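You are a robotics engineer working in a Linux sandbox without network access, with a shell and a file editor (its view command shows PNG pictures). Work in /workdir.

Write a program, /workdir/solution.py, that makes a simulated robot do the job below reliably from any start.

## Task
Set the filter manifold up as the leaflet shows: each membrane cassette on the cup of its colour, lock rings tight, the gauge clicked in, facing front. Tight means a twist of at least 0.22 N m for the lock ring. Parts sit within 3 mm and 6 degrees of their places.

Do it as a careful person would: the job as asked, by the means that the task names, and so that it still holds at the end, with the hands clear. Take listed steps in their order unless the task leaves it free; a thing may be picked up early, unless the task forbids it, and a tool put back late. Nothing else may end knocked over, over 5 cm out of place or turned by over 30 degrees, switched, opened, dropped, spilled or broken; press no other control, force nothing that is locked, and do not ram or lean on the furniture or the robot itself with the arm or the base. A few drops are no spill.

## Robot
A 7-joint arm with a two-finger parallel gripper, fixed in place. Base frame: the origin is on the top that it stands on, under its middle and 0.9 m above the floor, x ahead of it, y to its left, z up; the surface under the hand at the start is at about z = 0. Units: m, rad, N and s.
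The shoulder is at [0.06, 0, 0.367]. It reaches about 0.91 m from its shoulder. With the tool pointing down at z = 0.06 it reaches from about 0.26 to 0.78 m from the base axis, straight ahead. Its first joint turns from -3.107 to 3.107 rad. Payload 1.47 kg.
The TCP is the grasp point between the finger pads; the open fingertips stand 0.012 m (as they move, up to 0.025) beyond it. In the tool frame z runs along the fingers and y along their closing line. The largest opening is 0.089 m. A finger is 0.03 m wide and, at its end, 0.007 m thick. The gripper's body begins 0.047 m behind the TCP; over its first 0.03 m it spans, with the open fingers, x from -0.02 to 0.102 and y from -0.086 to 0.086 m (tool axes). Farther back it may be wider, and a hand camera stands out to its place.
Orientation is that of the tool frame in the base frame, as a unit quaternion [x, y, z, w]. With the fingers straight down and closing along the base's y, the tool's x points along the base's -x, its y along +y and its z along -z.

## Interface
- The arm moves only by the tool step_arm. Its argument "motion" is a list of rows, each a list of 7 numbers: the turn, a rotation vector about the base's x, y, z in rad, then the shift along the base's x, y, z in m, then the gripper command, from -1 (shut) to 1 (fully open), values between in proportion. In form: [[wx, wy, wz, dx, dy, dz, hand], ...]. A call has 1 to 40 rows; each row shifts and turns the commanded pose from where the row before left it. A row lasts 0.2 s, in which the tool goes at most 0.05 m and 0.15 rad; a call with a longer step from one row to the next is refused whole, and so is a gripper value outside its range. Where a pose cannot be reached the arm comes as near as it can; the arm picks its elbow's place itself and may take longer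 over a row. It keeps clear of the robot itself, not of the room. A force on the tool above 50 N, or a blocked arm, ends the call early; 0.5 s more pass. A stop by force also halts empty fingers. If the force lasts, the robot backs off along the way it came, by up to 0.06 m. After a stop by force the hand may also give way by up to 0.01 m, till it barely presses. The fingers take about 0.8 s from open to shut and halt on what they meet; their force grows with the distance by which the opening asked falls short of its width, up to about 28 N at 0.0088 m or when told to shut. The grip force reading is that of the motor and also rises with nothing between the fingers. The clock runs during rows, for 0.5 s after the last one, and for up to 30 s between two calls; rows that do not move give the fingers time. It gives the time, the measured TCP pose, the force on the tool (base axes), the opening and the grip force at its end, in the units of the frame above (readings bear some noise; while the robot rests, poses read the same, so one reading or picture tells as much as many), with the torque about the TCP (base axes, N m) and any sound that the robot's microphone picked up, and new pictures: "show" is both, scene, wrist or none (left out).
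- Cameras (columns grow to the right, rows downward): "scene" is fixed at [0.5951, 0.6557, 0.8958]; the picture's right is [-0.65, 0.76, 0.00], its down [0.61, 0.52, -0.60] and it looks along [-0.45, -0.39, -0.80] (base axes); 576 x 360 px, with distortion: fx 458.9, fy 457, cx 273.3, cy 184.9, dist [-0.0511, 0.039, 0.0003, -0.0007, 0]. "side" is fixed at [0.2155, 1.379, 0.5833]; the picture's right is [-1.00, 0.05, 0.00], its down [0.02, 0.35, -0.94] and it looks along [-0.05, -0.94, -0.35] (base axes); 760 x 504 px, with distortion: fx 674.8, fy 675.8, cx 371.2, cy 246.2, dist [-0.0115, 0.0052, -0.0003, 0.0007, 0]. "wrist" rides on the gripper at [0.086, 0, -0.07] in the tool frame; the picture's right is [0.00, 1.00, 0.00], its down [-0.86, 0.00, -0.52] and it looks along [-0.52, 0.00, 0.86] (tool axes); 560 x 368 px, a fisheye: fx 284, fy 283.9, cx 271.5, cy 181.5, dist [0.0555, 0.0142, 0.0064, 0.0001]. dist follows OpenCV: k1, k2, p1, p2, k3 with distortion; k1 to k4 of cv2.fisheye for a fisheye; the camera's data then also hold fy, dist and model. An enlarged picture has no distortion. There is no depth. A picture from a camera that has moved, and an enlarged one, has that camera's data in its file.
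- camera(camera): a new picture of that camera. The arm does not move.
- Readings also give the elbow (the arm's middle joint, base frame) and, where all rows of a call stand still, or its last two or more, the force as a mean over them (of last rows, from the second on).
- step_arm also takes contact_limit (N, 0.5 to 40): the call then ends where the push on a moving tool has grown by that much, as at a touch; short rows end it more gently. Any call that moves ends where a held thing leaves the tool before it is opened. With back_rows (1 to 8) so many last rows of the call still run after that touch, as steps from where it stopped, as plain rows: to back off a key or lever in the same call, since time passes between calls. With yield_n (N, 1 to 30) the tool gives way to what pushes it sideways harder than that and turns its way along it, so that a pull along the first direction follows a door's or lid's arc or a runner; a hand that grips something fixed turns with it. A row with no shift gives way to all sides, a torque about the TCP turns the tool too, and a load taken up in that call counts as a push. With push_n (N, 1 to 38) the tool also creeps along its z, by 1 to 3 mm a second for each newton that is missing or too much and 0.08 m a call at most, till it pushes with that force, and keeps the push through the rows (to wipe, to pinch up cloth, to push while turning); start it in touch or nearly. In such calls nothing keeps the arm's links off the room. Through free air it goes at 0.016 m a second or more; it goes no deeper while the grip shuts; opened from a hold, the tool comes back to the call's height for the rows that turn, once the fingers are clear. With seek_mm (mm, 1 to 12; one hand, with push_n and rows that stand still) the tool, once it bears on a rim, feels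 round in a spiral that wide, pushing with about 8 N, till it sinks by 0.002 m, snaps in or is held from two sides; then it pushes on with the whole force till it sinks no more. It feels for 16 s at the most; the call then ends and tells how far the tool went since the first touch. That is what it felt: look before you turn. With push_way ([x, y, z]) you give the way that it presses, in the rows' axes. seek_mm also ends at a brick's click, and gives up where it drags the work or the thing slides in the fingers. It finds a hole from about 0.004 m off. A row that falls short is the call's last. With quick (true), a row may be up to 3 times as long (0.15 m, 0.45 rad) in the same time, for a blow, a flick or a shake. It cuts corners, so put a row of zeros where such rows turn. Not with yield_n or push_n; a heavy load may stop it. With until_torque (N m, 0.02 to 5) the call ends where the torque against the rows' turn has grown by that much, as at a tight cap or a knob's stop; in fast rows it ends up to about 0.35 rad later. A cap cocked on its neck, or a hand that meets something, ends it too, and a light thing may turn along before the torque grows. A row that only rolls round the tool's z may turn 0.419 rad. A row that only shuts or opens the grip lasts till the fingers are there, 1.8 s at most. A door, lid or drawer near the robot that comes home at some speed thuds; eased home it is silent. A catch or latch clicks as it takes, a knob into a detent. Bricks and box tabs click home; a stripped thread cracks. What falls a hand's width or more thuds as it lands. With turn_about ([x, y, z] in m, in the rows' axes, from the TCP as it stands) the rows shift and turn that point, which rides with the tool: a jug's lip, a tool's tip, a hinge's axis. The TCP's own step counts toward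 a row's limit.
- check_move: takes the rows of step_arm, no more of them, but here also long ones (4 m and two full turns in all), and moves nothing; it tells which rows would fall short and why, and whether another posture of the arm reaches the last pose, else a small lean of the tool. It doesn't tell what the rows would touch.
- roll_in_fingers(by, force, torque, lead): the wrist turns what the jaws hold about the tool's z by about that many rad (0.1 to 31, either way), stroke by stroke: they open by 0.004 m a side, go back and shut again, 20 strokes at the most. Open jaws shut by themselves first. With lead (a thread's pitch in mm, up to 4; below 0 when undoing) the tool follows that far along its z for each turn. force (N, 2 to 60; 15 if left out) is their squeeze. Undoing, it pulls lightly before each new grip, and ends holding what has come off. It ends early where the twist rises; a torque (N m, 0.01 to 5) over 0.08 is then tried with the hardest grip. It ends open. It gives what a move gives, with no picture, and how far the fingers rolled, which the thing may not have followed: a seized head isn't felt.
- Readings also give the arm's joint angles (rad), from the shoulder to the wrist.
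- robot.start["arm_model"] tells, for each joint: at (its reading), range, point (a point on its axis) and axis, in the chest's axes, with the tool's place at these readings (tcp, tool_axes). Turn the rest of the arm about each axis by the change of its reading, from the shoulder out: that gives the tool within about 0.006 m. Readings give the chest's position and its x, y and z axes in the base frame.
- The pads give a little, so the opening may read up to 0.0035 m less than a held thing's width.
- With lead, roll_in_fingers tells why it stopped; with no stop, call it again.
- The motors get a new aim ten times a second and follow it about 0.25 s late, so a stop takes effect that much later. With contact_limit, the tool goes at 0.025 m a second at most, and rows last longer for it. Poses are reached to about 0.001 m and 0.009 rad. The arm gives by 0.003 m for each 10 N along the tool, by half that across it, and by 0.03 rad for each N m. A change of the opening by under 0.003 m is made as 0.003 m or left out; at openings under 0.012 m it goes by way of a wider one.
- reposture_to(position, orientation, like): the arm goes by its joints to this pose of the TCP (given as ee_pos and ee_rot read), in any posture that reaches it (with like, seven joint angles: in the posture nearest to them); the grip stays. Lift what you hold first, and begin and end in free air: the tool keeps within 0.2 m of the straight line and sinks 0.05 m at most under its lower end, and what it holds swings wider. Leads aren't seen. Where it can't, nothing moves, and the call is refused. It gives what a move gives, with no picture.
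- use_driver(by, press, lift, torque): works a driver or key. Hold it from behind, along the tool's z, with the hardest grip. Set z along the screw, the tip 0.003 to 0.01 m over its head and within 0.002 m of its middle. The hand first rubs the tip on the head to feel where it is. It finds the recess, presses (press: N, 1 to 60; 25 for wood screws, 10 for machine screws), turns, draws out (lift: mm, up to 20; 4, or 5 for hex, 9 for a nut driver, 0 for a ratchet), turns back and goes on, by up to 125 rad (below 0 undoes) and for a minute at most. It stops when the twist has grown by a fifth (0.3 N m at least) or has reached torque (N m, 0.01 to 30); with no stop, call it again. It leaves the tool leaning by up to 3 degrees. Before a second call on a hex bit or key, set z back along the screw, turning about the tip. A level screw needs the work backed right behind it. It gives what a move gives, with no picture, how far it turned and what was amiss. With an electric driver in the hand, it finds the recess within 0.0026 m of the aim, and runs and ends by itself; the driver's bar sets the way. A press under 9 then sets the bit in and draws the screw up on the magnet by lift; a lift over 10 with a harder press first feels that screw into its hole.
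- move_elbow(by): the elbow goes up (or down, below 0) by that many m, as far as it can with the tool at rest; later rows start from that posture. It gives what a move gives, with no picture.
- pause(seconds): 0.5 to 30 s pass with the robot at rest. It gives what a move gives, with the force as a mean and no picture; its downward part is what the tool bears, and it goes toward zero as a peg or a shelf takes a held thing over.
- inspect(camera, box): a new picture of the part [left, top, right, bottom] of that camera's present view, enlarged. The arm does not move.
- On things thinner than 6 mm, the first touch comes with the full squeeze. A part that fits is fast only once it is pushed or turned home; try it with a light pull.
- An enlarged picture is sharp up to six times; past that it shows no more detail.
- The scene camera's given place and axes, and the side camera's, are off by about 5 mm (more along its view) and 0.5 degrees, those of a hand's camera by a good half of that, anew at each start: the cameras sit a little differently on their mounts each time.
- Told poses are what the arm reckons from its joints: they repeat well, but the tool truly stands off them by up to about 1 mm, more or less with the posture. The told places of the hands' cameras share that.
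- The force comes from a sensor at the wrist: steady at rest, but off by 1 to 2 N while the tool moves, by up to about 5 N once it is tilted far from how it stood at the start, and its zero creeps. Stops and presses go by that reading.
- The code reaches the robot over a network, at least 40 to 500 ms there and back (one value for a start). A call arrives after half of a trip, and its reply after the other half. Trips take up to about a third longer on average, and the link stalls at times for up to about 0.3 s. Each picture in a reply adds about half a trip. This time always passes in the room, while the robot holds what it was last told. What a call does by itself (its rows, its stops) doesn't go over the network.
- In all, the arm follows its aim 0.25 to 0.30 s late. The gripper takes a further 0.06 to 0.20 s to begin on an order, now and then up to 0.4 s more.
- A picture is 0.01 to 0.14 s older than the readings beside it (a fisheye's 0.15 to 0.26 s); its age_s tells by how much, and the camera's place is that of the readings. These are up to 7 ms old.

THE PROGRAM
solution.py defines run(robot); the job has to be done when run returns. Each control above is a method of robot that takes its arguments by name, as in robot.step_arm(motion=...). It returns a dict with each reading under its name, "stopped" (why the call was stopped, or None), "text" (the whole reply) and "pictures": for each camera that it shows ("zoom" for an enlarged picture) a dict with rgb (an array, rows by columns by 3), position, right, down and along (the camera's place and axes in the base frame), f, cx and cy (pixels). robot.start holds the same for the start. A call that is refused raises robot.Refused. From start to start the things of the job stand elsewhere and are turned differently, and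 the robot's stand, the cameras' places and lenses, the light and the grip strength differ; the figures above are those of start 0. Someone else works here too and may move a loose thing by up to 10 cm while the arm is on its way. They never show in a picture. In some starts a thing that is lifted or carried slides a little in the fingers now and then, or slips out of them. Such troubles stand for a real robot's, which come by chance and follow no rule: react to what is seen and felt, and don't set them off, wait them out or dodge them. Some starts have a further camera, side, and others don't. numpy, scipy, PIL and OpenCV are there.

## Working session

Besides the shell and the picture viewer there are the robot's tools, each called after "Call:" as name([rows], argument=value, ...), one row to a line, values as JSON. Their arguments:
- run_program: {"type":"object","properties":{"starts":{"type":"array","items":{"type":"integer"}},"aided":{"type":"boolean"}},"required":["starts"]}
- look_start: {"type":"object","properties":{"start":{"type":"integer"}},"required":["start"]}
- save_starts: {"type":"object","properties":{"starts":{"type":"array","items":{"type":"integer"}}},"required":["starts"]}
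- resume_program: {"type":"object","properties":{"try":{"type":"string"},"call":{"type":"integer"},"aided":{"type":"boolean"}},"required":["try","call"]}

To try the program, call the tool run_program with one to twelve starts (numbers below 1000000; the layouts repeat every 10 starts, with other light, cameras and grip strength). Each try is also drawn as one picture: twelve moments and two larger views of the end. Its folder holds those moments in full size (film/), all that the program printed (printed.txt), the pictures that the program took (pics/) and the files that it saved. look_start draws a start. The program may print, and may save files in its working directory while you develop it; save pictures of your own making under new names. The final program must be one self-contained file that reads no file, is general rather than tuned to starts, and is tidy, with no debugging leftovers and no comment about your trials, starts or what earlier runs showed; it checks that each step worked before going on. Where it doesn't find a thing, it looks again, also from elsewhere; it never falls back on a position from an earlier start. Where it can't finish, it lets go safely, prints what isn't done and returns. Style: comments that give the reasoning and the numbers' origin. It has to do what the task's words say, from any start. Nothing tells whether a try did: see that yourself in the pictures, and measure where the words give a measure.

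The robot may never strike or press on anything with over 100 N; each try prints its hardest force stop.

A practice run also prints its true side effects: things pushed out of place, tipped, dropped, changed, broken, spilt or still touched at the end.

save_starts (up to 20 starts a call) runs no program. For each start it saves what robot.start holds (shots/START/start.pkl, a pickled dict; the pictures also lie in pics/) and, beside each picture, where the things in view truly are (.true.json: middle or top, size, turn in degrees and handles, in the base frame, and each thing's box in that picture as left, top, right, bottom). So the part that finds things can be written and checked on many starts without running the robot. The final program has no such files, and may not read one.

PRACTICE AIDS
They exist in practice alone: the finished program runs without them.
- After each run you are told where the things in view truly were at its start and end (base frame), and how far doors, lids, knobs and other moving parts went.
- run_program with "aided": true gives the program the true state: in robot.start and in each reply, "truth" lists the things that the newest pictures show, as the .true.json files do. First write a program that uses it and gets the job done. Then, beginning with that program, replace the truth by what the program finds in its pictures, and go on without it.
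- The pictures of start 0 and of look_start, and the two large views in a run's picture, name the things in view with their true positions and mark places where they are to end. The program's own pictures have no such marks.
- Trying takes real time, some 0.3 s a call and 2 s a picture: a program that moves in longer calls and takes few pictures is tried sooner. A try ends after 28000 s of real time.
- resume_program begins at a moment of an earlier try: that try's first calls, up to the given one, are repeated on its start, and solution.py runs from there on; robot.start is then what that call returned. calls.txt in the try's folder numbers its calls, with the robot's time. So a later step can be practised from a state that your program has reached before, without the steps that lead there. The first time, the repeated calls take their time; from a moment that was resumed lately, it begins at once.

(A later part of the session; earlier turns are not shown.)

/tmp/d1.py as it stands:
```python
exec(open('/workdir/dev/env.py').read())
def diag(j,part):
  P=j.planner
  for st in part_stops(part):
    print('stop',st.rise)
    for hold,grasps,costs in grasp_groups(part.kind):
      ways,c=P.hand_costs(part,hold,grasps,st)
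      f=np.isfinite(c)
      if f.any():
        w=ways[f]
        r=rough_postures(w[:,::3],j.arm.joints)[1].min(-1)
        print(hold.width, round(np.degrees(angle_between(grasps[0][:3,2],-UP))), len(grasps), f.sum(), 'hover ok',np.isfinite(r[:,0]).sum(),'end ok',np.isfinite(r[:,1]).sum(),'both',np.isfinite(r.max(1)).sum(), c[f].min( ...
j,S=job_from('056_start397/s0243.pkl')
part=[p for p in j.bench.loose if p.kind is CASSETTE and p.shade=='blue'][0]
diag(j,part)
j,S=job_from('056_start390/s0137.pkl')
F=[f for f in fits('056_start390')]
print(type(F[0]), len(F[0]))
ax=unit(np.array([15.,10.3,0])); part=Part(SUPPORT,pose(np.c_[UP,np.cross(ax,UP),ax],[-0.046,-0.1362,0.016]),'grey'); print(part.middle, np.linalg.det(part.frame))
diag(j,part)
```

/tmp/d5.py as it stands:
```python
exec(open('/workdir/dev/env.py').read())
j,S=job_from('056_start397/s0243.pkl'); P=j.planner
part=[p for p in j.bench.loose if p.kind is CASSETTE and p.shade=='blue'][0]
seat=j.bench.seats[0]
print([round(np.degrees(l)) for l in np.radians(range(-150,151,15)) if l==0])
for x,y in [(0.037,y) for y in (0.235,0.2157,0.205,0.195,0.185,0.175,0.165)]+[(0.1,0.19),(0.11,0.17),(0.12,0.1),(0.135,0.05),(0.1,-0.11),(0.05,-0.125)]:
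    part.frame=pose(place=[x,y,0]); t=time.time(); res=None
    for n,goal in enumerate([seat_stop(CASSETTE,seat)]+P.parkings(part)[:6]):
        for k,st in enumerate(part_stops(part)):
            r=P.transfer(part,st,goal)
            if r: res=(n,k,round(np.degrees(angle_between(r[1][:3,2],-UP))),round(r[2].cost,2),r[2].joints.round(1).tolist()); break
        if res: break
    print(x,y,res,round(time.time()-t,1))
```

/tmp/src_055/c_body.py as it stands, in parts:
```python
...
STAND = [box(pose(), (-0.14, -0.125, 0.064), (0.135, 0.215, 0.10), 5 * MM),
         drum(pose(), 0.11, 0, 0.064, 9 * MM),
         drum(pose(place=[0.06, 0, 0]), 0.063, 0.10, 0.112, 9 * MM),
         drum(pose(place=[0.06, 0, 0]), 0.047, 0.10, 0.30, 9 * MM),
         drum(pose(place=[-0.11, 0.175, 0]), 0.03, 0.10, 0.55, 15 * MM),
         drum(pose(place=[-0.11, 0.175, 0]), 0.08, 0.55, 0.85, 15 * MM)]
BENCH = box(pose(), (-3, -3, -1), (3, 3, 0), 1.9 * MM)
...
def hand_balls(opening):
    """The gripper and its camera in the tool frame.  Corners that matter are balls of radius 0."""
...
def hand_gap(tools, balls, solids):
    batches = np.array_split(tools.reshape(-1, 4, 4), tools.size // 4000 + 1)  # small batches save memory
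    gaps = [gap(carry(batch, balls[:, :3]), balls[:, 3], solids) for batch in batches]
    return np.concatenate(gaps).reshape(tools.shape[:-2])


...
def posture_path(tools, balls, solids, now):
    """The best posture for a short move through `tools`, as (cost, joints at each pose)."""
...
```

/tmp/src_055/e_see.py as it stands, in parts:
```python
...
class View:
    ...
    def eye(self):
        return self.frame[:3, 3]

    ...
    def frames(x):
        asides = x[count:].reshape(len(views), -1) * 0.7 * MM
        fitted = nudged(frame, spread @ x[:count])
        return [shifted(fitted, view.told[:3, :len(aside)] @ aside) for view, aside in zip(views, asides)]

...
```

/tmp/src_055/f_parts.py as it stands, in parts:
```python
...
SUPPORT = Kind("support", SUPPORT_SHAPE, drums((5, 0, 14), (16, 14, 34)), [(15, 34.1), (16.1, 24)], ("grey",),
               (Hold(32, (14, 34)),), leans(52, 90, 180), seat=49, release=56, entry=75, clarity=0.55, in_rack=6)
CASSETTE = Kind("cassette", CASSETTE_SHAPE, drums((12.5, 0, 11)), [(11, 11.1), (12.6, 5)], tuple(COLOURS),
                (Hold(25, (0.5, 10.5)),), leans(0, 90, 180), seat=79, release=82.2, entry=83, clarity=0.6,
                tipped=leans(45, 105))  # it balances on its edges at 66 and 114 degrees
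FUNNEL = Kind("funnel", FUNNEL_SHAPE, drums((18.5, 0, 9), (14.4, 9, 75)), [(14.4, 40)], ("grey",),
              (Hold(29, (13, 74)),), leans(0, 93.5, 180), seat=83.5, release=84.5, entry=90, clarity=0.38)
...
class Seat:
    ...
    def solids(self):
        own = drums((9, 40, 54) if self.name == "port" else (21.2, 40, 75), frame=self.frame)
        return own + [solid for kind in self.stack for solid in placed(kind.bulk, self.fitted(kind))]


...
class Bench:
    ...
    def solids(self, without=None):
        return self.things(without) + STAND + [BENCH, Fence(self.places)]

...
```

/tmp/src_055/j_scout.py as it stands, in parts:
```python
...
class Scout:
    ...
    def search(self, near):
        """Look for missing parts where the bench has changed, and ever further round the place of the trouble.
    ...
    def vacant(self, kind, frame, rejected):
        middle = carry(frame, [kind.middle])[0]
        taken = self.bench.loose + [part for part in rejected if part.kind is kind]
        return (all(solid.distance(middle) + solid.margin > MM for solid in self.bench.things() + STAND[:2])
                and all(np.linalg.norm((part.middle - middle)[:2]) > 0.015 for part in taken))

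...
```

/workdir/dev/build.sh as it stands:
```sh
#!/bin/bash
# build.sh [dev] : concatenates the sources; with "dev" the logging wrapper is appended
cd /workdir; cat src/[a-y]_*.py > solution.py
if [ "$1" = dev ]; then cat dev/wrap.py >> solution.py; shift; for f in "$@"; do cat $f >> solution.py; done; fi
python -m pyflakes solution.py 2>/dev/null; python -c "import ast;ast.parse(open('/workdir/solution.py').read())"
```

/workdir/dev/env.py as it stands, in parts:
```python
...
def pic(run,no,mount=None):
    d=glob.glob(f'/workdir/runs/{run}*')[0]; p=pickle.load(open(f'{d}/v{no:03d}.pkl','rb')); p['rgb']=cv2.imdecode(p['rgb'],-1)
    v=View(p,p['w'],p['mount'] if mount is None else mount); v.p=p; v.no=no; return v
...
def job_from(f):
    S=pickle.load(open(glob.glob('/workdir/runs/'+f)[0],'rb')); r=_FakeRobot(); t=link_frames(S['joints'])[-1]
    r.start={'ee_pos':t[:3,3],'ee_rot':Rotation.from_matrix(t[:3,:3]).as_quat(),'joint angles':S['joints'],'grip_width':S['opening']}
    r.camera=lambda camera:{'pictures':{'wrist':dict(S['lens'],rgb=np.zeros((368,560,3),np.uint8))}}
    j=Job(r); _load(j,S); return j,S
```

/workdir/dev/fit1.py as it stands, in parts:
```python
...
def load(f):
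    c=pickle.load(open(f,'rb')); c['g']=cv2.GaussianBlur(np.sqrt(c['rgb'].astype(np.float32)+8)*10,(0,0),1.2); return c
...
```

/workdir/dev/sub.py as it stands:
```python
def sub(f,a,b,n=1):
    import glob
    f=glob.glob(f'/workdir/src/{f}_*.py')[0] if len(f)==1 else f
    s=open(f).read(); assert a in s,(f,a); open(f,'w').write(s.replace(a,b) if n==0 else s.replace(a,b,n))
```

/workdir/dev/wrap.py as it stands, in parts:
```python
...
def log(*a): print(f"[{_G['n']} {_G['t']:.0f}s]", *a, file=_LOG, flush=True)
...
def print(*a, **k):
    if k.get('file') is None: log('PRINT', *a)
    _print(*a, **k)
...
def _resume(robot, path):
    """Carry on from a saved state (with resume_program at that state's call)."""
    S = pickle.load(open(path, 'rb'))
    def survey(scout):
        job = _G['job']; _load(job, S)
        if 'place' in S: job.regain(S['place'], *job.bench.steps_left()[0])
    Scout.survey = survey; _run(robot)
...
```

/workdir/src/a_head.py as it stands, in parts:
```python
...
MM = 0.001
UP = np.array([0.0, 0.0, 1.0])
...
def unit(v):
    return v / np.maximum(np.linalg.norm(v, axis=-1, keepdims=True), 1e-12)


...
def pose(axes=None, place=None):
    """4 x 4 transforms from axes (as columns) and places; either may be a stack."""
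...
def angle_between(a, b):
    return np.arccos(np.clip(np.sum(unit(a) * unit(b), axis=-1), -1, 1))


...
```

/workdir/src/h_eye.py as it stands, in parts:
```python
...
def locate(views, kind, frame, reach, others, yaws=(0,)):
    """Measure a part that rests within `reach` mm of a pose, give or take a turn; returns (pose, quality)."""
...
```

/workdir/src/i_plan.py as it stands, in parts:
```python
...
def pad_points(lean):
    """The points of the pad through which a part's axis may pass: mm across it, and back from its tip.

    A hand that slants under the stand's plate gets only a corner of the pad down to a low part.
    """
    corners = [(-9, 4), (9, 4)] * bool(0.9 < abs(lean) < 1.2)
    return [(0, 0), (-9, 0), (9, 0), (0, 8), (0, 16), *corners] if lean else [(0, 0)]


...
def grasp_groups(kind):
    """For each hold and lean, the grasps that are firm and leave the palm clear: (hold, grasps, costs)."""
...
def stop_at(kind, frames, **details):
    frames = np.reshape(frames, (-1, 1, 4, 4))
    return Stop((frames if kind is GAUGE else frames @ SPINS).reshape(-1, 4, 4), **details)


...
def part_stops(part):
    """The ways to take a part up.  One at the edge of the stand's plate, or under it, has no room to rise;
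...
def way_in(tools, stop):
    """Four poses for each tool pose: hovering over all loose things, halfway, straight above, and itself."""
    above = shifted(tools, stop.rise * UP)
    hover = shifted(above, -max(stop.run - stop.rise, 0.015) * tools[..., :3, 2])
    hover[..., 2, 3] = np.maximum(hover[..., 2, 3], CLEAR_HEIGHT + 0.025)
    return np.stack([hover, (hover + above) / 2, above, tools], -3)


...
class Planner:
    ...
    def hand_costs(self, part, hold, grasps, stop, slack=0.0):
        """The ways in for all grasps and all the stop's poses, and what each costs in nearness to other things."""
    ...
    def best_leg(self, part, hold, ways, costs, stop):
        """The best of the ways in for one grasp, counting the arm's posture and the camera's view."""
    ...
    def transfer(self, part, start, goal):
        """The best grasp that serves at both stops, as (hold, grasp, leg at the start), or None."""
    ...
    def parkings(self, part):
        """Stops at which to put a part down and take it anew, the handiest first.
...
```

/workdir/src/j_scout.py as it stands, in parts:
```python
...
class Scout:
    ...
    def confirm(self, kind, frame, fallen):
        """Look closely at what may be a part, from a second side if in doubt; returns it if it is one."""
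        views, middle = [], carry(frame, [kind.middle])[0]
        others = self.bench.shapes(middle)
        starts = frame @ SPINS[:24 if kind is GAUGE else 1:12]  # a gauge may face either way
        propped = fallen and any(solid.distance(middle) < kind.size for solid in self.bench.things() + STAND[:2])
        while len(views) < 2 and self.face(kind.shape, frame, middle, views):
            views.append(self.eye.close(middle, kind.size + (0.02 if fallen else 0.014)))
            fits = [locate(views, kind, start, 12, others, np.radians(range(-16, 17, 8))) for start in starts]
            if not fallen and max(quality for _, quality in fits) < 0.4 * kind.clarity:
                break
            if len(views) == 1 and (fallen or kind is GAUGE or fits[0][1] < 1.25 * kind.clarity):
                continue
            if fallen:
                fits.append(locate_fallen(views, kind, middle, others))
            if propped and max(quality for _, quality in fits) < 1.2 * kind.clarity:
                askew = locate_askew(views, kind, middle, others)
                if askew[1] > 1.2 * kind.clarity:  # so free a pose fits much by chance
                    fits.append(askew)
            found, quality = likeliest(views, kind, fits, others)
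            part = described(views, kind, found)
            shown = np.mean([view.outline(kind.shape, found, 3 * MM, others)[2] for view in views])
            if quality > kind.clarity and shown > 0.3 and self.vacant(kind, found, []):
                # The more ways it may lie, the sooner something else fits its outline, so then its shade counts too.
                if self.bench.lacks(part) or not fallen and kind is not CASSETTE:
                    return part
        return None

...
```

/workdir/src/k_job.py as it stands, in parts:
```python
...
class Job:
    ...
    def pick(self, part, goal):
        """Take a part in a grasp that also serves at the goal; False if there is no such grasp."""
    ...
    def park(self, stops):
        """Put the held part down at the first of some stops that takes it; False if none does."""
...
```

```bash
cd /workdir; sed -i 's/corners = \[(-9, 4), (9, 4)\]/corners = [(-11, 4), (11, 4)]/' src/i_plan.py; python /tmp/d5.py; sed -n 1,75p src/h_eye.py
```

```text
[0]
0.037 0.235 (0, 0, 30, np.float64(1.62), [0.6, 0.3, 1.0, 2.5, -0.3, 1.0, -2.9]) 1.5
0.037 0.2157 (0, 1, 30, np.float64(1.66), [0.6, 0.3, 1.0, 2.4, -0.2, 1.1, -2.9]) 2.7
0.037 0.205 (1, 1, 45, np.float64(0.79), [1.3, 0.5, 0.3, 2.1, -0.1, 1.3, 0.2]) 4.6
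0.037 0.195 (1, 1, 45, np.float64(1.57), [1.3, 0.5, 0.4, 2.1, -0.1, 1.3, 0.2]) 3.5
0.037 0.185 None 10.6
0.037 0.175 None 10.4
0.037 0.165 None 11.1
0.1 0.19 None 12.4
0.11 0.17 (0, 1, 60, np.float64(2.13), [0.0, 0.7, 0.6, 2.2, 0.0, 1.4, -2.7]) 1.7
0.12 0.1 (0, 1, 60, np.float64(3.01), [-0.4, 0.6, 0.6, 2.3, -0.1, 1.4, -2.8]) 1.8
0.135 0.05 (0, 1, 60, np.float64(3.28), [1.2, 0.6, -0.7, 2.2, 0.3, 1.5, 2.8]) 1.5
0.1 -0.11 (0, 1, 60, np.float64(3.02), [0.1, 0.6, -0.6, 2.3, 0.1, 1.4, 2.8]) 2.0
0.05 -0.125 None 9.2


# ---------------------------------------------------------------------------------------------
# The wrist camera.
# ---------------------------------------------------------------------------------------------
class Eye:
    """Takes pictures with the arm at rest and measures things in them."""

    def __init__(self, arm, bench):
        self.arm, self.bench = arm, bench
        self.mount = pose()
        self.drifts = []
        self.lens = arm.robot.camera(camera="wrist")["pictures"]["wrist"]

    def view_from(self, tool, opening):
        """The camera as it would stand with the tool there, for working out what it would see."""
        right, down, along, position = (tool @ CAMERA_ON_TOOL)[:3].T
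        picture = dict(self.lens, right=right, down=down, along=along, position=position)
        return View(picture, opening, self.mount, self.bench.screens)

    def developed(self, picture):
        """The camera's told place is steadily about 1 mm off the tool's, which is what the arm goes by."""
        self.drifts.append(picture["position"] - (self.arm.tool @ CAMERA_ON_TOOL)[:3, 3])
        picture = dict(picture, position=picture["position"] - np.mean(self.drifts[-20:], 0))
        return View(picture, self.arm.width, self.mount, self.bench.screens)

    def wide(self):
        self.arm.rest()
        return self.developed(self.arm.robot.camera(camera="wrist")["pictures"]["wrist"])

    def close(self, point, radius):
        """An enlarged picture of a ball of this radius round a point."""
        self.arm.rest()
        view = self.view_from(self.arm.tool, self.arm.width)
        half = np.clip(1.1 * radius / view.pixel_size(point), 31, 170)  # 31 px: the sixfold limit of detail
        middle = np.clip(view.project(point), half, view.size - half)
        reply = self.arm.robot.inspect(camera="wrist", box=np.r_[middle - half, middle + half].tolist())
        return self.developed(reply["pictures"]["zoom"])

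    def calibrate(self, sightings, points):
        """Work out the camera's mount and some points of known height from (posture, point, view, where it appeared).

        Postures and points are given by their numbers.  A sighting is good to 0.2 mm across the line of sight and
        0.7 mm along it.  The mount is told to 2.5 mm (4 along its view) and 0.3 degrees, and each posture to
        0.5 mm and 0.1 degrees.
        """
        postures, numbers, views, places = zip(*sightings)
        told = np.array([view.told for view in views])
        local = np.array([carry(np.linalg.inv(view.frame), [place])[0] for view, place in zip(views, places)])

        def unpack(x):
            mount, errors, moves = np.split(x, [6, len(x) - points.size])
            errors = errors.reshape(-1, 6)[list(postures)]
            return (pose(rotation(0.005 * mount[3:]), mount[:3] * [2.5, 2.5, 4] * MM),
                    pose(rotation(0.002 * errors[:, 3:]), 0.5 * MM * errors[:, :3]),
                    points + moves.reshape(-1, 3) * [10, 10, 0.5] * MM)

        def misses(x):
            mount, errors, moved = unpack(x)
            cameras = told @ mount
            miss = carry(pose(errors[:, :3, :3] @ cameras[:, :3, :3], (errors + cameras)[:, :3, 3]), local[:, None])
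            miss = miss[:, 0] - moved[list(numbers)]
            sight = unit(moved[list(numbers)] - cameras[:, :3, 3])
            depth = np.sum(miss * sight, 1, keepdims=True) * sight
            return np.r_[x, 2 * np.arcsinh(((miss - depth) / 0.2 + depth / 0.7) / MM / 2).ravel()]

        self.mount[:], _, moved = unpack(least_squares(misses, np.zeros(12 + 6 * max(postures) + points.size)).x)
        return moved


def foremost(tries, count):
    """The poses of the best few of some (score, pose)."""
    return [frame for _, frame in sorted(tries, key=lambda item: -item[0])[:count]]
```

```bash
cd /workdir; cat > /tmp/d7.py <<'E'
exec(open('/workdir/dev/env.py').read())
src=open('/tmp/d1.py').read(); exec(src[src.index('def diag'):src.index('j,S=')])
j,S=job_from('056_start397/s0243.pkl'); P=j.planner
part=[p for p in j.bench.loose if p.kind is CASSETTE and p.shade=='blue'][0]
part.frame=pose(place=[0.037,0.185,0]); diag(j,part); st=part_stops(part)[-1]
for hold,grasps,costs in grasp_groups(CASSETTE):
    if round(np.degrees(angle_between(grasps[0][:3,2],-UP)))==60 and grasps[0][2,0]>0:
        balls=hand_balls(0.037); ways=way_in(st.frames@grasps[:,None],st)
        i=hand_gap(ways[:,0,3],balls,[BENCH]).argmax(); k=hand_gap(ways[i,:,3],balls,STAND[:2]).argmax()
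        for s in j.bench.solids(part):
            g=hand_gap(ways[i,k],balls,[s])
            if g.min()<0.03: print(type(s).__name__, getattr(s,'frame',np.eye(4))[:3,3], g*1000)
        print(ways[i,k,:,:3,3])
E
python /tmp/d7.py
```

```text
stop 0.02
stop 0.003
25 60 39 1 hover ok 1 end ok 1 both 1 0.6422470380164254
Solid [-0.0025  0.045   0.082 ] [60.      4.1479  5.5252  8.2695]
Solid [ 0.   0.  -0.5] [60.     48.7582  4.4935  1.4935]
[[0.037  0.3076 0.12  ]
 [0.037  0.2526 0.0757]
 [0.037  0.1976 0.0315]
 [0.037  0.1976 0.0285]]
```

```bash
cd /workdir; grep -n "^def posture_path" -A32 src/c_body.py; cat >> /tmp/d7.py <<'E'
        ways,c=P.hand_costs(part,hold,grasps,st); i,k=np.argwhere(np.isfinite(c))[0]; print(i,k,c[i,k])
        print(posture_path(ways[i,k],balls,j.bench.solids(part),j.arm.joints))
        print(P.best_leg(part,hold,ways[i],c[i],st).cost)
        for goal in P.parkings(part)[:6]:
            w,cc=P.hand_costs(part,hold,grasps[i:i+1],goal); print(np.isfinite(cc).sum(), P.best_leg(part,hold,w[0],cc[0],goal).cost)
E
python /tmp/d7.py | tail -14
```

```text
135:def posture_path(tools, balls, solids, now):
136-    """The best posture for a short move through `tools`, as (cost, joints at each pose)."""
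137-    q, cost = rough_postures(tools[-1], now)
138-    order = np.argsort(cost)[:min(30, np.isfinite(cost).sum())]
139-    if not len(order):
140-        return np.inf, None
141-    path = [q[order]]
142-    for tool in tools[-2::-1]:
143-        path.insert(0, follow(np.nan_to_num(path[0]), tool))
144-    cost = cost[order] + crowding(joint_room(np.array(path)).min(0) - 0.02, 0.25)
145-    path = np.nan_to_num(path)
146-    cost += 0.5 * np.abs(np.diff(path[..., :6], axis=0)).max((0, 2), initial=0)
147-    cost += 2 * crowding(arm_gap(path, balls, solids).min(0), 0.03)
148-    cost += 2 * crowding(agility(path).min(0) - 0.02, 0.05)  # under 0.03 the controller may stall
149-    return cost.min(), path[:, cost.argmin()]
150-
151-
152-def detours(start, goal):
153-    """Postures worth going by: both ends raised, and plain ones high over the bench."""
154-    nodes = []
155-    for joints in (start, goal):
156-        tool = link_frames(joints)[-1]
157-        bearing = np.arctan2(tool[1, 3], tool[0, 3] - SHOULDER[0])
158-        nodes += [[bearing, -0.3, 0, bend, 0, np.pi + 0.3 - bend, joints[6]] for bend in (2.2, 2.5)]
159-        nodes += [[bearing, -0.45, 0, 2.3, *joints[4:]], [joints[0], joints[1] / 2, joints[2], 2.2, *joints[4:]]]
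160-        for rise in (0.04, 0.08, 0.14, 0.22):
161-            postures, costs = rough_postures(shifted(tool, rise * UP), joints)
162-            if np.isfinite(costs).any():
163-                joints = min(postures[np.isfinite(costs)], key=lambda q: np.linalg.norm(q - joints))
164-                nodes.append(joints)
165-    return np.array(nodes)
166-
167-
 [0.037  0.1976 0.0315]
 [0.037  0.1976 0.0285]]
37 6 0.6422470380164254
(np.float64(inf), array([[ 2.1729,  0.8503, -0.6297,  1.8317,  0.3504,  1.7011,  2.848 ],
       [ 2.2225,  0.8502, -0.6048,  2.0353,  0.3985,  1.5161,  2.8217],
       [ 2.2488,  0.8908, -0.5509,  2.1906,  0.4743,  1.3374,  2.7828],
       [ 2.2456,  0.8997, -0.5465,  2.1859,  0.4781,  1.3334,  2.7813]]))
inf
13 0.6873787783157035
13 0.5775107156960984
12 0.7768628832069727
13 0.6658967945964971
13 0.5654365337295912
12 0.7619215851411076
```

```bash
cd /workdir; grep -n "screens" src/*.py | cut -c1-200; grep -n "^class View" -A125 src/e_see.py | sed -n 1,135p; grep -n "def set_leaflets" -A22 src/f_parts.py; grep -n "^def clutter" -A32 src/g_survey.py
```

```text
src/e_see.py:76:    and `screens` are the fixed things that block the view; both are kept up to date by their owners."""
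src/e_see.py:78:    def __init__(self, picture, opening, mount, screens=()):
src/e_see.py:79:        self.rgb, self.mount, self.screens = picture["rgb"], mount, screens
src/e_see.py:129:        for solid in [*self.robot_parts, *self.screens]:
src/f_parts.py:223:        self.screens = []  # the fixtures and the leaflets
src/f_parts.py:233:        self.screens[:] = self.fixtures + self.leaflets
src/f_parts.py:279:        return (self.screens + [solid for seat in self.seats for solid in seat.solids]
src/h_eye.py:19:        return View(picture, opening, self.mount, self.bench.screens)
src/h_eye.py:25:        return View(picture, self.arm.width, self.mount, self.bench.screens)
74:class View:
75-    """A picture of the wrist camera.  `mount` is how the camera truly sits, against its told place,
76-    and `screens` are the fixed things that block the view; both are kept up to date by their owners."""
77-
78-    def __init__(self, picture, opening, mount, screens=()):
79-        self.rgb, self.mount, self.screens = picture["rgb"], mount, screens
80-        axes = np.column_stack([picture["right"], picture["down"], picture["along"]])
81-        self.told = pose(Rotation.from_matrix(axes).as_matrix(), picture["position"])
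82-        self.tool = self.told @ np.linalg.inv(CAMERA_ON_TOOL)
83-        self.focal = np.array([picture["f"], picture.get("fy", picture["f"])])
84-        self.centre = np.array([picture["cx"], picture["cy"]])
85-        self.fisheye = list(picture["dist"]) if picture.get("model") == "fisheye" else None
86-        self.size = np.array(self.rgb.shape[1::-1])
87-        self.robot_parts = finger_boxes(self.tool, opening) + [STAND[0], STAND[3]]
88-        self.grains = {}
89-
90-    @property
91-    def frame(self):
92-        return self.told @ self.mount
93-
94-    @property
95-    def eye(self):
96-        return self.frame[:3, 3]
97-
98-    @cached_property
99-    def light(self):
100-        """The colour of the light.  Most of any picture is the grey bench, so its lighter parts tell that."""
101-        return np.percentile(self.rgb[::4, ::4], 70, axis=(0, 1)).astype(np.float32) + 1
102-
103-    def pixels(self, local):
104-        """Pixels of points that are given in the camera's axes."""
105-        x, y, z = local[..., 0], local[..., 1], local[..., 2]
106-        if self.fisheye is None:
107-            scale = 1 / np.maximum(z, 1e-4)
108-        else:
109-            aside = np.maximum(np.hypot(x, y), 1e-9)
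110-            angle = np.minimum(np.arctan2(aside, z), 1.4)
111-            scale = angle * np.polyval([*self.fisheye[::-1], 1], angle ** 2) / aside
112-        return np.stack([x * scale, y * scale], -1) * self.focal + self.centre
113-
114-    def project(self, points):
115-        frame = self.frame
116-        return self.pixels((points - frame[:3, 3]) @ frame[:3, :3])
117-
118-    def rays(self, pixels):
119-        """Directions, in the base frame, of pixels of a wide picture."""
120-        flat = (pixels - self.centre) / self.focal
121-        angle = bent = np.linalg.norm(flat, axis=-1, keepdims=True)
122-        for _ in range(12):
123-            angle = (angle + bent / np.polyval([*self.fisheye[::-1], 1], angle ** 2)) / 2
124-        return np.c_[unit(flat) * np.sin(angle), np.cos(angle)] @ self.frame[:3, :3].T
125-
126-    def shows(self, points, border=3):
127-        pixels = self.project(points)
128-        seen = np.all((pixels > border) & (pixels < self.size - border), -1)
129-        for solid in [*self.robot_parts, *self.screens]:
130-            seen &= ~blocks(solid, points, self.eye)
131-        return seen
132-
133-    def pixel_size(self, point):
134-        return np.linalg.norm(point - self.eye) / self.focal[0]
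135-
136-    @lru_cache(maxsize=4)
137-    def edges(self, blur):
138-        """The colour structure tensor as (strength, strength cos 2a, strength sin 2a) and its noise.
139-
140-        Logarithms make the strength a contrast, the same in shade as in light.  Smoothing the
141-        tensor merges the two flanks of a thin line into one ridge along its middle.
142-        """
143-        image = cv2.GaussianBlur(np.log(self.rgb.astype(np.float32) + 25), (0, 0), 0.7 * blur)
144-        gx, gy = (cv2.Sobel(image, cv2.CV_32F, *order, scale=blur / 8) for order in ((1, 0), (0, 1)))
145-        xx, yy, xy = (np.einsum("ijk,ijk->ij", a, b) for a, b in ((gx, gx), (gy, gy), (gx, gy)))
146-        tensor = cv2.GaussianBlur(np.dstack([xx + yy, xx - yy, 2 * xy]), (0, 0), 0.8 * blur)
147-        return tensor, max(6 * float(np.percentile(tensor[::2, ::2, 0], 30)), 0.012 ** 2)
148-
149-    def grain(self, blur, pixels):
150-        """Edge directions alone at some pixels: each clear edge counts as 1, whatever its contrast."""
151-        if blur not in self.grains:
152-            tensor, noise = self.edges(blur)
153-            self.grains[blur] = np.uint8(127 * tensor[..., 1:] / (tensor[..., :1] + noise) + 128.5)  # to save memory
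154-        return (sample(self.grains[blur], pixels, 128) - np.float32(128)) / 127
155-
156-    def outline(self, shape, frame, spacing, others=()):
157-        """The visible outline of a shape: points, their pixels' normals, and the visible share."""
158-        eye, found = self.eye, []
159-        for lathe in shape:
160-            at = frame @ lathe.frame
161-            points, along = lathe.outline(carry(np.linalg.inv(at), [eye])[0], spacing)
162-            found.append(np.c_[carry(at, points), along @ at[:3, :3].T])
163-        found = np.concatenate(found)
164-        counts = []
165-        for group in ([(shape, frame)], others):
166-            for lathes, at in group:
167-                for lathe in lathes:
168-                    into = np.linalg.inv(at @ lathe.frame)
169-                    found = found[~lathe.hides(carry(into, found[:, :3]), carry(into, [eye])[0])]
170-            counts.append(len(found))
171-        points, along = np.hsplit(found[self.shows(found[:, :3])], 2)
172-        run = unit(self.project(points + 0.1 * MM * along) - self.project(points))
173-        return points, run[:, ::-1] * [1, -1], len(points) / max(counts[0], 1)
174-
175-
176-def match(views, shape, frame, offsets, step, others=()):
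177-    """How well edges run along the outline for each offset of the pose: about 0 by chance, 1 at best.
178-
179-    `step` is the offsets' spacing; edges are blurred to it, so that none is stepped over.  A glimpse in
180-    a wide picture may fit by chance, so one with pixels of 1.5 mm that fits nothing is counted in.
181-    """
182-    total, weight = np.zeros(len(offsets)), 1 / (1.5 * MM) if any(view.fisheye for view in views) else 1e-9
183-    for view in views:
184-        size = view.pixel_size(frame[:3, 3])
185-        if np.any(np.abs(view.project(frame[:3, 3]) - view.size / 2) > view.size / 2 + 0.1 / size):
186-            continue
187-        points, normals, share = view.outline(shape, frame, 3 * MM + step, others)
188-        if share < 0.25:
189-            continue
190-        blur = float(2 ** (np.round(2 * np.log2(max(0.6 * step / size, 0.7))) / 2))
191-        seen = view.frame
192-        local = ((points - seen[:3, 3]) @ seen[:3, :3])[None] + (offsets @ seen[:3, :3])[:, None]
193-        wanted = np.c_[normals[:, 0] ** 2 - normals[:, 1] ** 2, 2 * normals[:, 0] * normals[:, 1]]
194-        grain = view.grain(blur, view.pixels(local.astype(np.float32)))
195-        total += share / size * np.einsum("opk,pk->o", grain, wanted) / len(points)
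196-        weight += share / size
197-    return total / weight
198-
199-
235:    def set_leaflets(self, leaflets):
236-        self.leaflets = leaflets or self.leaflets
237-        self.update()
238-
239-    def set_manifold(self, places, names):
240-        """Note where the cups and, last, the port are."""
241-        known = {seat.name: seat for seat in self.seats}
242-        self.seats = [known.get(name) or Seat(name, pose()) for name in names]
243-        for seat, place in zip(self.seats, places):
244-            seat.frame = pose(in_line(places[:3])[:3, :3], place)
245-        self.places += list(places)
246-        self.update()
247-
248-    def add(self, part):
249-        self.loose.append(part)
250-        self.places.append(part.middle)
251-        hole = part.frame[:3, 3] * [1, 1, 0]
252-        if part.frame[2, 2] > 0.99 and abs(part.frame[2, 3] / MM - part.kind.in_rack) < 3 < part.kind.in_rack:
253-            self.holes = [other for other in self.holes if np.linalg.norm(other - hole) > HOLE_SPACING / 2] + [hole]
254-            self.update()
255-
256-    def seats_for(self, kind):
257-        return self.seats[3:] if kind is GAUGE else self.seats[:3]
81:def clutter(views):
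82-    """How strong the edges are in each cell: under 0.2 on bare bench, over 0.5 on things, NaN if unseen."""
83-    total, weight = np.zeros(MAP.shape[:2]), np.zeros(MAP.shape[:2])
84-    for view in views:
85-        nearness = view.shows(MAP.reshape(-1, 3)).reshape(total.shape) / np.sum((MAP - view.eye) ** 2, -1)
86-        strength = sample(view.edges(1.4)[0], view.project(MAP))[..., 0]
87-        total += nearness * np.minimum(np.sqrt(strength) / 0.08, 1)
88-        weight += nearness
89-    return np.where(weight > 0, cv2.GaussianBlur(total / np.maximum(weight, 1e-9), (0, 0), 1.5), np.nan)
90-
91-
92-def busy_spots(cells):
93-    return SPOTS[(squares(cells) > 0.35).any(1) & (np.linalg.norm(SPOTS[:, :2] - SHOULDER[:2], axis=1) < 0.9)]
94-
95-
96-def bare_spots(cells, beside):
97-    """(x, y, 0, room) of spots with over 45 mm of bare bench all round.  The floor looks bare too,
98-    so they have to be on the same bare stretch as one of the places `beside`."""
99-    room = cv2.distanceTransform(np.uint8(cells < 0.3), cv2.DIST_L2, 5) * 5 * MM
100-    stretches = cv2.connectedComponents(np.uint8(room > 0.01))[1]
101-    near = np.min([np.linalg.norm(MAP - place, axis=-1) for place in beside], 0) < 0.07
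102-    bare = np.isin(stretches, stretches[near]) & (room > 0.045)
103-    return np.dstack([MAP * [1, 1, 0], room])[::4, ::4][bare[::4, ::4]]
104-
105-
106-def shade(views, shape, frame, skin, share=0.25):
107-    """'red', 'yellow' or 'blue' if more than a share of the skin is coloured; else 'dark' or 'grey'."""
108-    hue, saturation, brightness = paint(views, shape, frame, skin).T
109-    coloured = (saturation > 0.27) & (brightness > 0.2)
110-    if coloured.sum() > share * len(hue):
111-        return max(COLOURS, key=lambda name: np.cos(np.radians(hue[coloured] - COLOURS[name])).sum())
112-    return "dark" if len(hue) and np.median(brightness) < 0.3 else "grey"
113-
```

```bash
cd /workdir; cat > /tmp/e.py <<'E'
exec(open('/workdir/dev/sub.py').read())
sub('j', '''            if quality > kind.clarity and shown > 0.3 and self.vacant(kind, found, []):
''', '''            # A fallen part may lie with one side in a shadow; then a very clear view makes up for a poor one.
            plain = fallen and any(locate([view], kind, found, 0, others)[1] > 1.2 * kind.clarity for view in views)
            if quality > (0.85 if plain else 1) * kind.clarity and shown > 0.3 and self.vacant(kind, found, []):
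''')
E
python /tmp/e.py; sed -n 128,141p dev/wrap.py | cut -c1-220; cat > /tmp/xp3.py <<'E'
def experiment(robot):
    _G['calls'] = 330
    fit = Job.fit
    spots = {'yellow': (0.06, 0.197), 'red': (0.118, 0.11)}
    def fit2(s, kind, seat):
        if kind is FUNNEL: raise RuntimeError('done')
        if kind is CASSETTE and seat.name in spots:
            x, y = spots.pop(seat.name)
            part = [p for p in s.bench.loose if p.kind is CASSETTE and p.shade == seat.name][0]
            stop = stop_at(CASSETTE, pose(place=[x, y, 0.0]), rise=3 * MM, run=0.13)
            was = np.array([x + 0.06, y + 0.06, 0.03])
            if s.pick(part, stop) and s.park([stop]):
                log('PARKED', x, y); s.bench.loose.pop(); s.scout.search(was)
        fit(s, kind, seat)
    Job.fit = fit2
    _resume(robot, '/workdir/runs/056_start397/s0243.pkl')
E
cat > /tmp/d8.py <<'E'
exec(open('/workdir/dev/env.py').read())
j,S=job_from('056_start397/s0243.pkl'); P=j.planner
for name,(x,y) in {'yellow': (0.06, 0.197), 'red': (0.118, 0.11)}.items():
    part=[p for p in j.bench.loose if p.kind is CASSETTE and p.shade==name][0]
    r=P.transfer(part,part_stops(part)[0],stop_at(CASSETTE, pose(place=[x, y, 0.0]), rise=3 * MM, run=0.13))
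    print(name, r and round(np.degrees(angle_between(r[1][:3,2],-UP))))
vs=[pic('056_start390',n) for n in (49,50)]
ax=unit(np.array([15.,10.3,0])); fr=pose(np.c_[UP,np.cross(ax,UP),ax],[-0.0456,-0.1358,0.016])
print([locate([v],SUPPORT,fr,0,[])[1] for v in vs])
E
python /tmp/d8.py; dev/build.sh dev /tmp/xp3.py
```

```text
    r = _travel(s, joints, tool)
    if not r: pickle.dump(dict(_state(s), goal=joints), open(f"noway{_G['n']:04d}.pkl", 'wb'))
    return r
Job.travel = _travel2
def _resume(robot, path):
    """Carry on from a saved state (with resume_program at that state's call)."""
    S = pickle.load(open(path, 'rb'))
    def survey(scout):
        job = _G['job']; _load(job, S)
        if 'place' in S: job.regain(S['place'], *job.bench.steps_left()[0])
    Scout.survey = survey; _run(robot)
_init = Job.__init__
def _init2(s, robot): _init(s, robot); _G['job'] = s
Job.__init__ = _init2
yellow None
red 45
[np.float64(0.7121121488842743), np.float64(0.43589608428300536)]
```

```bash
cd /workdir; cat > /tmp/d8.py <<'E'
exec(open('/workdir/dev/env.py').read())
j,S=job_from('056_start397/s0243.pkl'); P=j.planner
j.bench.loose=[p for p in j.bench.loose if p.shade!='blue']
part=[p for p in j.bench.loose if p.kind is CASSETTE and p.shade=='yellow'][0]
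for x,y in [(0.037,0.197),(0.06,0.197),(0.08,0.2),(0.02,0.2),(0.1,0.2),(0.12,0.19)]:
    r=P.transfer(part,part_stops(part)[0],stop_at(CASSETTE, pose(place=[x, y, 0.0]), rise=3 * MM, run=0.13))
    print(x,y, r and round(np.degrees(angle_between(r[1][:3,2],-UP))))
E
python /tmp/d8.py; grep -n "arm_model" -r dev/*.py | head -3; python - <<'E'
import pickle,glob
f=glob.glob('/workdir/shots/*/start.pkl')[0]; s=pickle.load(open(f,'rb')); m=s['arm_model']
print([j['range'] for j in m['joints']] if 'joints' in m else m)
E
```

```text
0.037 0.197 45
0.06 0.197 45
0.08 0.2 45
0.02 0.2 45
0.1 0.2 45
0.12 0.19 45
dev/k0.py:7:    s=pickle.load(open(f'shots/{n}/start.pkl','rb')); m=s['arm_model']
{'at': [-1.83347, -0.94021, 1.27863, 2.27312, 0.91071, 1.36642, 2.14798], 'range': [[-3.05433, 3.05433], [-2.02458, 2.05949], [-3.05433, 3.05433], [-0.05236, 3.15905], [-3.05433, 3.05433], [-1.65806, 3.10669], [-3.05433, 3.05433]], 'point': [[0.06, 0.0, 0.0], [0.06, 0.0, 0.0], [0.1214, 0.2285, 0.1728], [0.1677, 0.2069, 0.185], [0.408, -0.0481, 0.1619], [0.408, -0.0481, 0.1619], [0.4497, -0.1116, 0.0649]], 'axis': [[0.0, 0.0, 1.0], [0.9657, -0.2596, 0.0], [0.2097, 0.78, 0.5896], [0.4247, 0.4705, -0.7735], [0.5368, -0.8188, -0.2033], [0.8363, 0.5483, -0.0001], [-0.0003, 0.0002, -1.0]], 'slides': [False, False, False, False, False, False, False], 'tcp': [0.4496, -0.1116, -0.0849], 'tool_axes': [[-1.0, -0.0031, 0.0003], [-0.0031, 1.0, 0.0002], [-0.0003, 0.0002, -1.0]]}
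```

Call:
resume_program(try="056_start397", call=243, aided=true)

```text
start 397: the program ran to its end; ended at 698 s after 184 calls; force stops 0; side effects: none; picture: runs/057_start397/film.png
truly, at the start (base frame, m): filter manifold middle [0.312, -0.05, 0.038], turned -87.0 degrees; filter support middle [0.123, -0.185, 0.023], turned -88.0 degrees; blue membrane cassette middle [0.121, 0.26, 0.006], turned -122.0 degrees; filter funnel middle [0.292, 0.157, 0.038], turned -104.0 degrees; filter support middle [0.126, -0.245, 0.023], turned -88.0 degrees; yellow membrane cassette middle [0.115, 0.352, 0.006], turned -114.0 degrees; filter funnel middle [0.241, 0.289, 0.038], turned -73.0 degrees; filter support middle [0.128, -0.305, 0.023], turned -88.0 degrees; red membrane cassette middle [0.207, 0.152, 0.006], turned -63.0 degrees; filter funnel middle [0.349, 0.302, 0.038], turned -54.0 degrees; lock ring middle [0.207, -0.198, 0.016], turned -88.0 degrees; lock ring middle [0.315, -0.332, 0.016], turned -122.0 degrees; lock ring middle [0.372, -0.451, 0.016], turned -84.0 degrees; vacuum gauge middle [0.131, -0.365, 0.04], turned -88.0 degrees; filter manifold leaflet middle [0.481, -0.061, 0.133], turned -90.0 degrees
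truly, at the end (base frame, m): filter manifold middle [0.312, -0.05, 0.038], turned -87.0 degrees; filter support middle [0.317, -0.15, 0.066], turned -69.0 degrees; blue membrane cassette middle [0.308, 0.03, 0.085], turned 93.0 degrees; filter funnel middle [0.292, 0.157, 0.038], turned -104.0 degrees; filter support middle [0.313, -0.06, 0.066], turned -23.0 degrees; yellow membrane cassette middle [0.312, -0.06, 0.085], turned 178.0 degrees; filter funnel middle [0.241, 0.289, 0.038], turned -73.0 degrees; filter support middle [0.308, 0.03, 0.066], turned 50.0 degrees; red membrane cassette middle [0.317, -0.15, 0.085], turned 2.0 degrees; filter funnel middle [0.349, 0.302, 0.038], turned -54.0 degrees; lock ring middle [0.207, -0.198, 0.016], turned -88.0 degrees; lock ring middle [0.315, -0.332, 0.016], turned -122.0 degrees; lock ring middle [0.372, -0.451, 0.016], turned -84.0 degrees; vacuum gauge middle [0.131, -0.365, 0.04], turned -88.0 degrees; filter manifold leaflet middle [0.481, -0.061, 0.133], turned -90.0 degrees; stem holder middle [0.127, -0.275, 0.01], turned -88.0 degrees
cassette (yellow): the part has not been found
cassette (red): the part has not been found
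it(kind, seat)
    ~~~~~~~~^^^^^^^^^^^^
  File "solution.py", line 2501, in fit2
    if kind is FUNNEL: raise RuntimeError('done')
                       ^^^^^^^^^^^^^^^^^^^^^^^^^^
RuntimeError: done
```

```bash
cd /workdir; grep -v "genexpr\|NONE park\|fit g/" runs/057_start397/log.txt | cut -c1-185 | head -110
```

```text
[1 0s] === fit cassette blue
[1 0s] transfer cassette NONE seat (1s)
[1 0s] transfer cassette lean 30 width 25 cost 1.6 seat (1s)
[5 418s] travel True dev 0.02 (0s)
[10 426s] go_in short 0.6 F [-0.8, -0.7, 0.1] miss [ 0.5 -1.5] (0s)
[11 427s] squeeze w 0.0248 F [-0.8, -0.4, 0.4] (0s)
[15 433s]    locate_held [2] q 0.98 moved [ 0.2  2.  -0.7] tilt 0.6 cassette err [ 0.4 -0.2  0.3] truetilt 0 (1s)
[18 438s] travel True dev 0.03 (0s)
[20 439s]    locate_held [3] q 0.94 moved [-0.  0.  0.] tilt 0.2 cassette err [ 0.6 -0.1  0.7] truetilt 1 (1s)
[21 439s]    fit measure_seat/locate_seat [4] q 0.82 at [308.4  29.3  49. ] tilt 0.0 support err [ 0.4 -0.7  0. ] truetilt 0
[24 445s] go_in short -0.5 F [-0.9, -0.2, 0.7] miss [0.  0.3] (0s)
[30 451s]    fit look_on/locate_seated [5] q 0.99 at [308.   29.8  80. ] tilt 0.4 cassette err [ 0.  -0.2  0.5] truetilt 0
[30 451s] look_on blue cassette sits True cassette blue mid [308.   29.8  85.5] tilt 0.4 cassette err [ 0.  -0.2  0.5] truetilt 0 local [-0.5 -0.3 80. ] (0s)
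[30 451s] transfer cassette lean 45 width 25 cost 0.5 park [ 60. 197.   0.] (1s)
[34 460s] travel True dev 0.01 (0s)
[39 467s] go_in short -0.7 F [-1.6, 0.3, 0.5] miss [-0.8  0.4] (0s)
[40 469s] squeeze w 0.0248 F [-1.6, 0.2, 0.6] (0s)
[44 474s]    locate_held [7] q 0.71 moved [2.2 0.6 1.4] tilt 3.0 cassette err [ 2.2 -0.1 -0. ] truetilt 0 (1s)
[44 474s] === fit cassette yellow
[44 474s] PRINT cassette (yellow): the part has not been found
[44 474s] === regain [154.5 362.4 119.5]
[48 478s] travel True dev 0.18 (0s)
[50 479s]    locate_held [8] q 0.70 moved [ 0.1 -0.   0. ] tilt 0.2 cassette err [ 2.7  0.1 -0.2] truetilt 3 (1s)
[53 485s] go_in short 0.5 F [-1.5, 0.0, 0.3] miss [-0.1  0.2] (0s)
[61 497s]    TRUTH ball pot [207. 532.  18.] tilt 0 yaw -82.0
[61 497s]    TRUTH lock nut [310. 580.  11.] tilt 0 yaw -90.0
[72 516s] circle [-10. 430.   5.] views [9, 10, 11, 12] (1s)
[72 516s] candidates cassette spots 18 [[-15.0, 432.0, 6.0, 0], [-12.0, 420.0, 12.0, 90]] (5s)
[79 534s]    locate_fallen [13, 14] q 0.89 at [-16.2 432.3  -0.2] tilt 0.2 cassette err [-0.2  0.3 -0.7] truetilt 0 (3s)
[79 534s] confirm cassette yellow mid [-16.2 432.3   5.3] tilt 0.2 cassette err [-0.2  0.3 -0.7] truetilt 0 (4s)
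[79 534s] take_stock missing [0, 0, 0, 0, 0] leaflets 2 (10s)
[79 534s] === fit cassette yellow
[79 534s] transfer cassette lean 0 width 25 cost 0.4 seat (1s)
[81 541s] travel True dev 0.02 (0s)
[86 548s] go_in short -0.4 F [-1.1, -0.5, 0.4] miss [0. 0.] (0s)
[87 549s] squeeze w 0.0244 F [-1.1, -0.5, 0.8] (0s)
[91 554s]    locate_held [16] q 0.94 moved [ 0.4 -0.1  0.3] tilt 0.2 cassette err [ 0.4 -0.1  0.4] truetilt 0 (1s)
[95 563s]    TRUTH yellow membrane cassette [311. -59. 147.] tilt 0 yaw 177.0
[95 563s] travel True dev 0.30 (0s)
[97 564s]    locate_held [17] q 0.94 moved [-0.  -0.1 -0.1] tilt 0.2 cassette err [ 0.3  0.  -0.2] truetilt 0 (1s)
[98 564s]    fit measure_seat/locate_seat [18] q 0.79 at [313.2 -59.9  48.9] tilt 0.0 support err [ 0.2  0.1 -0.1] truetilt 0
[100 569s]    TRUTH yellow membrane cassette [313. -60.  97.] tilt 0 yaw 177.0
[101 570s] go_in short -0.3 F [-1.1, -0.5, 0.3] miss [-0.5 -0.4] (0s)
[103 572s]    TRUTH yellow membrane cassette [312. -60.  85.] tilt 0 yaw 178.0
[107 576s]    fit look_on/locate_seated [19] q 0.98 at [312.5 -59.4  78.8] tilt 0.2 cassette err [ 0.5  0.6 -0.7] truetilt 0
[107 576s] look_on yellow cassette sits True cassette yellow mid [312.5 -59.4  84.3] tilt 0.2 cassette err [ 0.5  0.6 -0.7] truetilt 0 local [-0.5 -0.6 78.8] (0s)
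[107 576s] transfer cassette lean 45 width 25 cost 1.2 park [118. 110.   0.] (1s)
[110 583s] travel True dev 0.04 (0s)
[115 592s] go_in short -0.6 F [-0.9, -0.6, -0.3] miss [-1.   0.6] (0s)
[116 593s] squeeze w 0.0248 F [-0.9, -0.6, -0.1] (0s)
[120 598s]    locate_held [21] q 0.69 moved [ 0.  -1.3  0.1] tilt 4.8 cassette err [ 0.5 -0.1 -1.3] truetilt 0 (1s)
[120 598s] === fit cassette red
[120 598s] PRINT cassette (red): the part has not been found
[120 598s] === regain [207.5 192.1 119.8]
[123 603s]    TRUTH red membrane cassette [ 48. 211. 140.] tilt 19 yaw -110.0
[124 605s]    TRUTH red membrane cassette [ 40. 462. 237.] tilt 5 yaw -168.0
[126 607s]    TRUTH red membrane cassette [ 39. 462.  97.] tilt 5 yaw -168.0
[126 607s] travel True dev 0.20 (1s)
[128 608s]    locate_held [22] q 0.64 moved [-0.  -0.1 -0. ] tilt 0.1 cassette err [ 0.8 -0.7 -1. ] truetilt 5 (1s)
[130 613s]    TRUTH red membrane cassette [  9. 469.  32.] tilt 5 yaw -168.0
[131 615s] go_in short -0.2 F [-1.8, 0.0, 0.4] miss [-0.3 -0.8] (0s)
[132 616s]    TRUTH red membrane cassette [  9. 469.   6.] tilt 0 yaw -165.0
[150 641s] circle [ 10. 470.   5.] views [23, 24, 25, 26] (1s)
[150 641s] candidates cassette spots 21 [[8.0, 468.0, 6.0, 0], [7.0, 458.0, 12.0, 90]] (5s)
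[156 657s]    locate_fallen [27, 28] q 0.90 at [  9.6 470.   -0.1] tilt 0.1 cassette err [ 0.6  1.  -0.6] truetilt 0 (2s)
[156 657s] confirm cassette red mid [  9.4 469.8   5.4] tilt 0.1 cassette err [ 0.4  0.8 -0.6] truetilt 0 (3s)
[156 657s] take_stock missing [0, 0, 0, 0, 0] leaflets 2 (8s)
[156 657s] === fit cassette red
[156 657s] transfer cassette lean 0 width 25 cost 0.3 seat (1s)
[158 663s] travel True dev 0.01 (0s)
[163 670s] go_in short -0.3 F [-0.9, -1.1, 0.5] miss [0.1 0.2] (0s)
[164 671s] squeeze w 0.0248 F [-0.9, -1.2, 0.6] (0s)
[168 676s]    locate_held [30] q 0.95 moved [-0.5  0.   0.3] tilt 0.2 cassette err [-0.   0.6  0.4] truetilt 0 (1s)
[171 682s]    TRUTH red membrane cassette [385. 207. 166.] tilt 2 yaw 99.0
[172 684s]    TRUTH red membrane cassette [ 315. -149.  147.] tilt 0 yaw 2.0
[172 684s] travel True dev 0.01 (0s)
[174 685s]    locate_held [31] q 0.86 moved [ 0.1 -0.  -0.1] tilt 0.1 cassette err [ 0.1 -1.   0.3] truetilt 0 (1s)
[175 685s]    fit measure_seat/locate_seat [32] q 0.74 at [ 316.7 -150.9   48.9] tilt 0.0 support err [-0.3 -0.9 -0.1] truetilt 0
[177 690s]    TRUTH red membrane cassette [ 316. -150.   97.] tilt 0 yaw 2.0
[178 691s] go_in short -0.4 F [-1.4, -1.2, 0.6] miss [0.2 0.6] (0s)
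[180 693s]    TRUTH red membrane cassette [ 317. -150.   85.] tilt 0 yaw 2.0
[184 697s]    fit look_on/locate_seated [33] q 0.93 at [ 316.5 -150.2   79.3] tilt 0.2 cassette err [-0.5 -0.2 -0.2] truetilt 0
[184 697s] look_on red cassette sits True cassette red mid [ 316.5 -150.2   84.8] tilt 0.2 cassette err [-0.5 -0.2 -0.2] truetilt 0 local [-0.8 -0.2 79.3] (0s)
[184 697s] Traceback (most recent call last):
  File "solution.py", line 2454, in run
    try: (globals().get('experiment') or _run)(_Proxy(robot))
         ~~~~~~~~~~~~~~~~~~~~~~~~~~~~~~~~~~~~~^^^^^^^^^^^^^^^
  File "solution.py", line 2511, in experiment
    _resume(robot, '/workdir/runs/056_start397/s0243.pkl')
    ~~~~~~~^^^^^^^^^^^^^^^^^^^^^^^^^^^^^^^^^^^^^^^^^^^^^^^
  File "solution.py", line 2492, in _resume
    Scout.survey = survey; _run(robot)
                           ~~~~^^^^^^^
  File "solution.py", line 2348, in run
    job.work()
    ~~~~~~~~^^
  File "solution.py", line 2322, in work
    self.fit(kind, seat)
    ~~~~~~~~^^^^^^^^^^^^
  File "solution.py", line 2501, in fit2
    if kind is FUNNEL: raise RuntimeError('done')
                       ^^^^^^^^^^^^^^^^^^^^^^^^^^
RuntimeError: done

[184 697s] cpu 45.340436326 real 899.553037405014
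```

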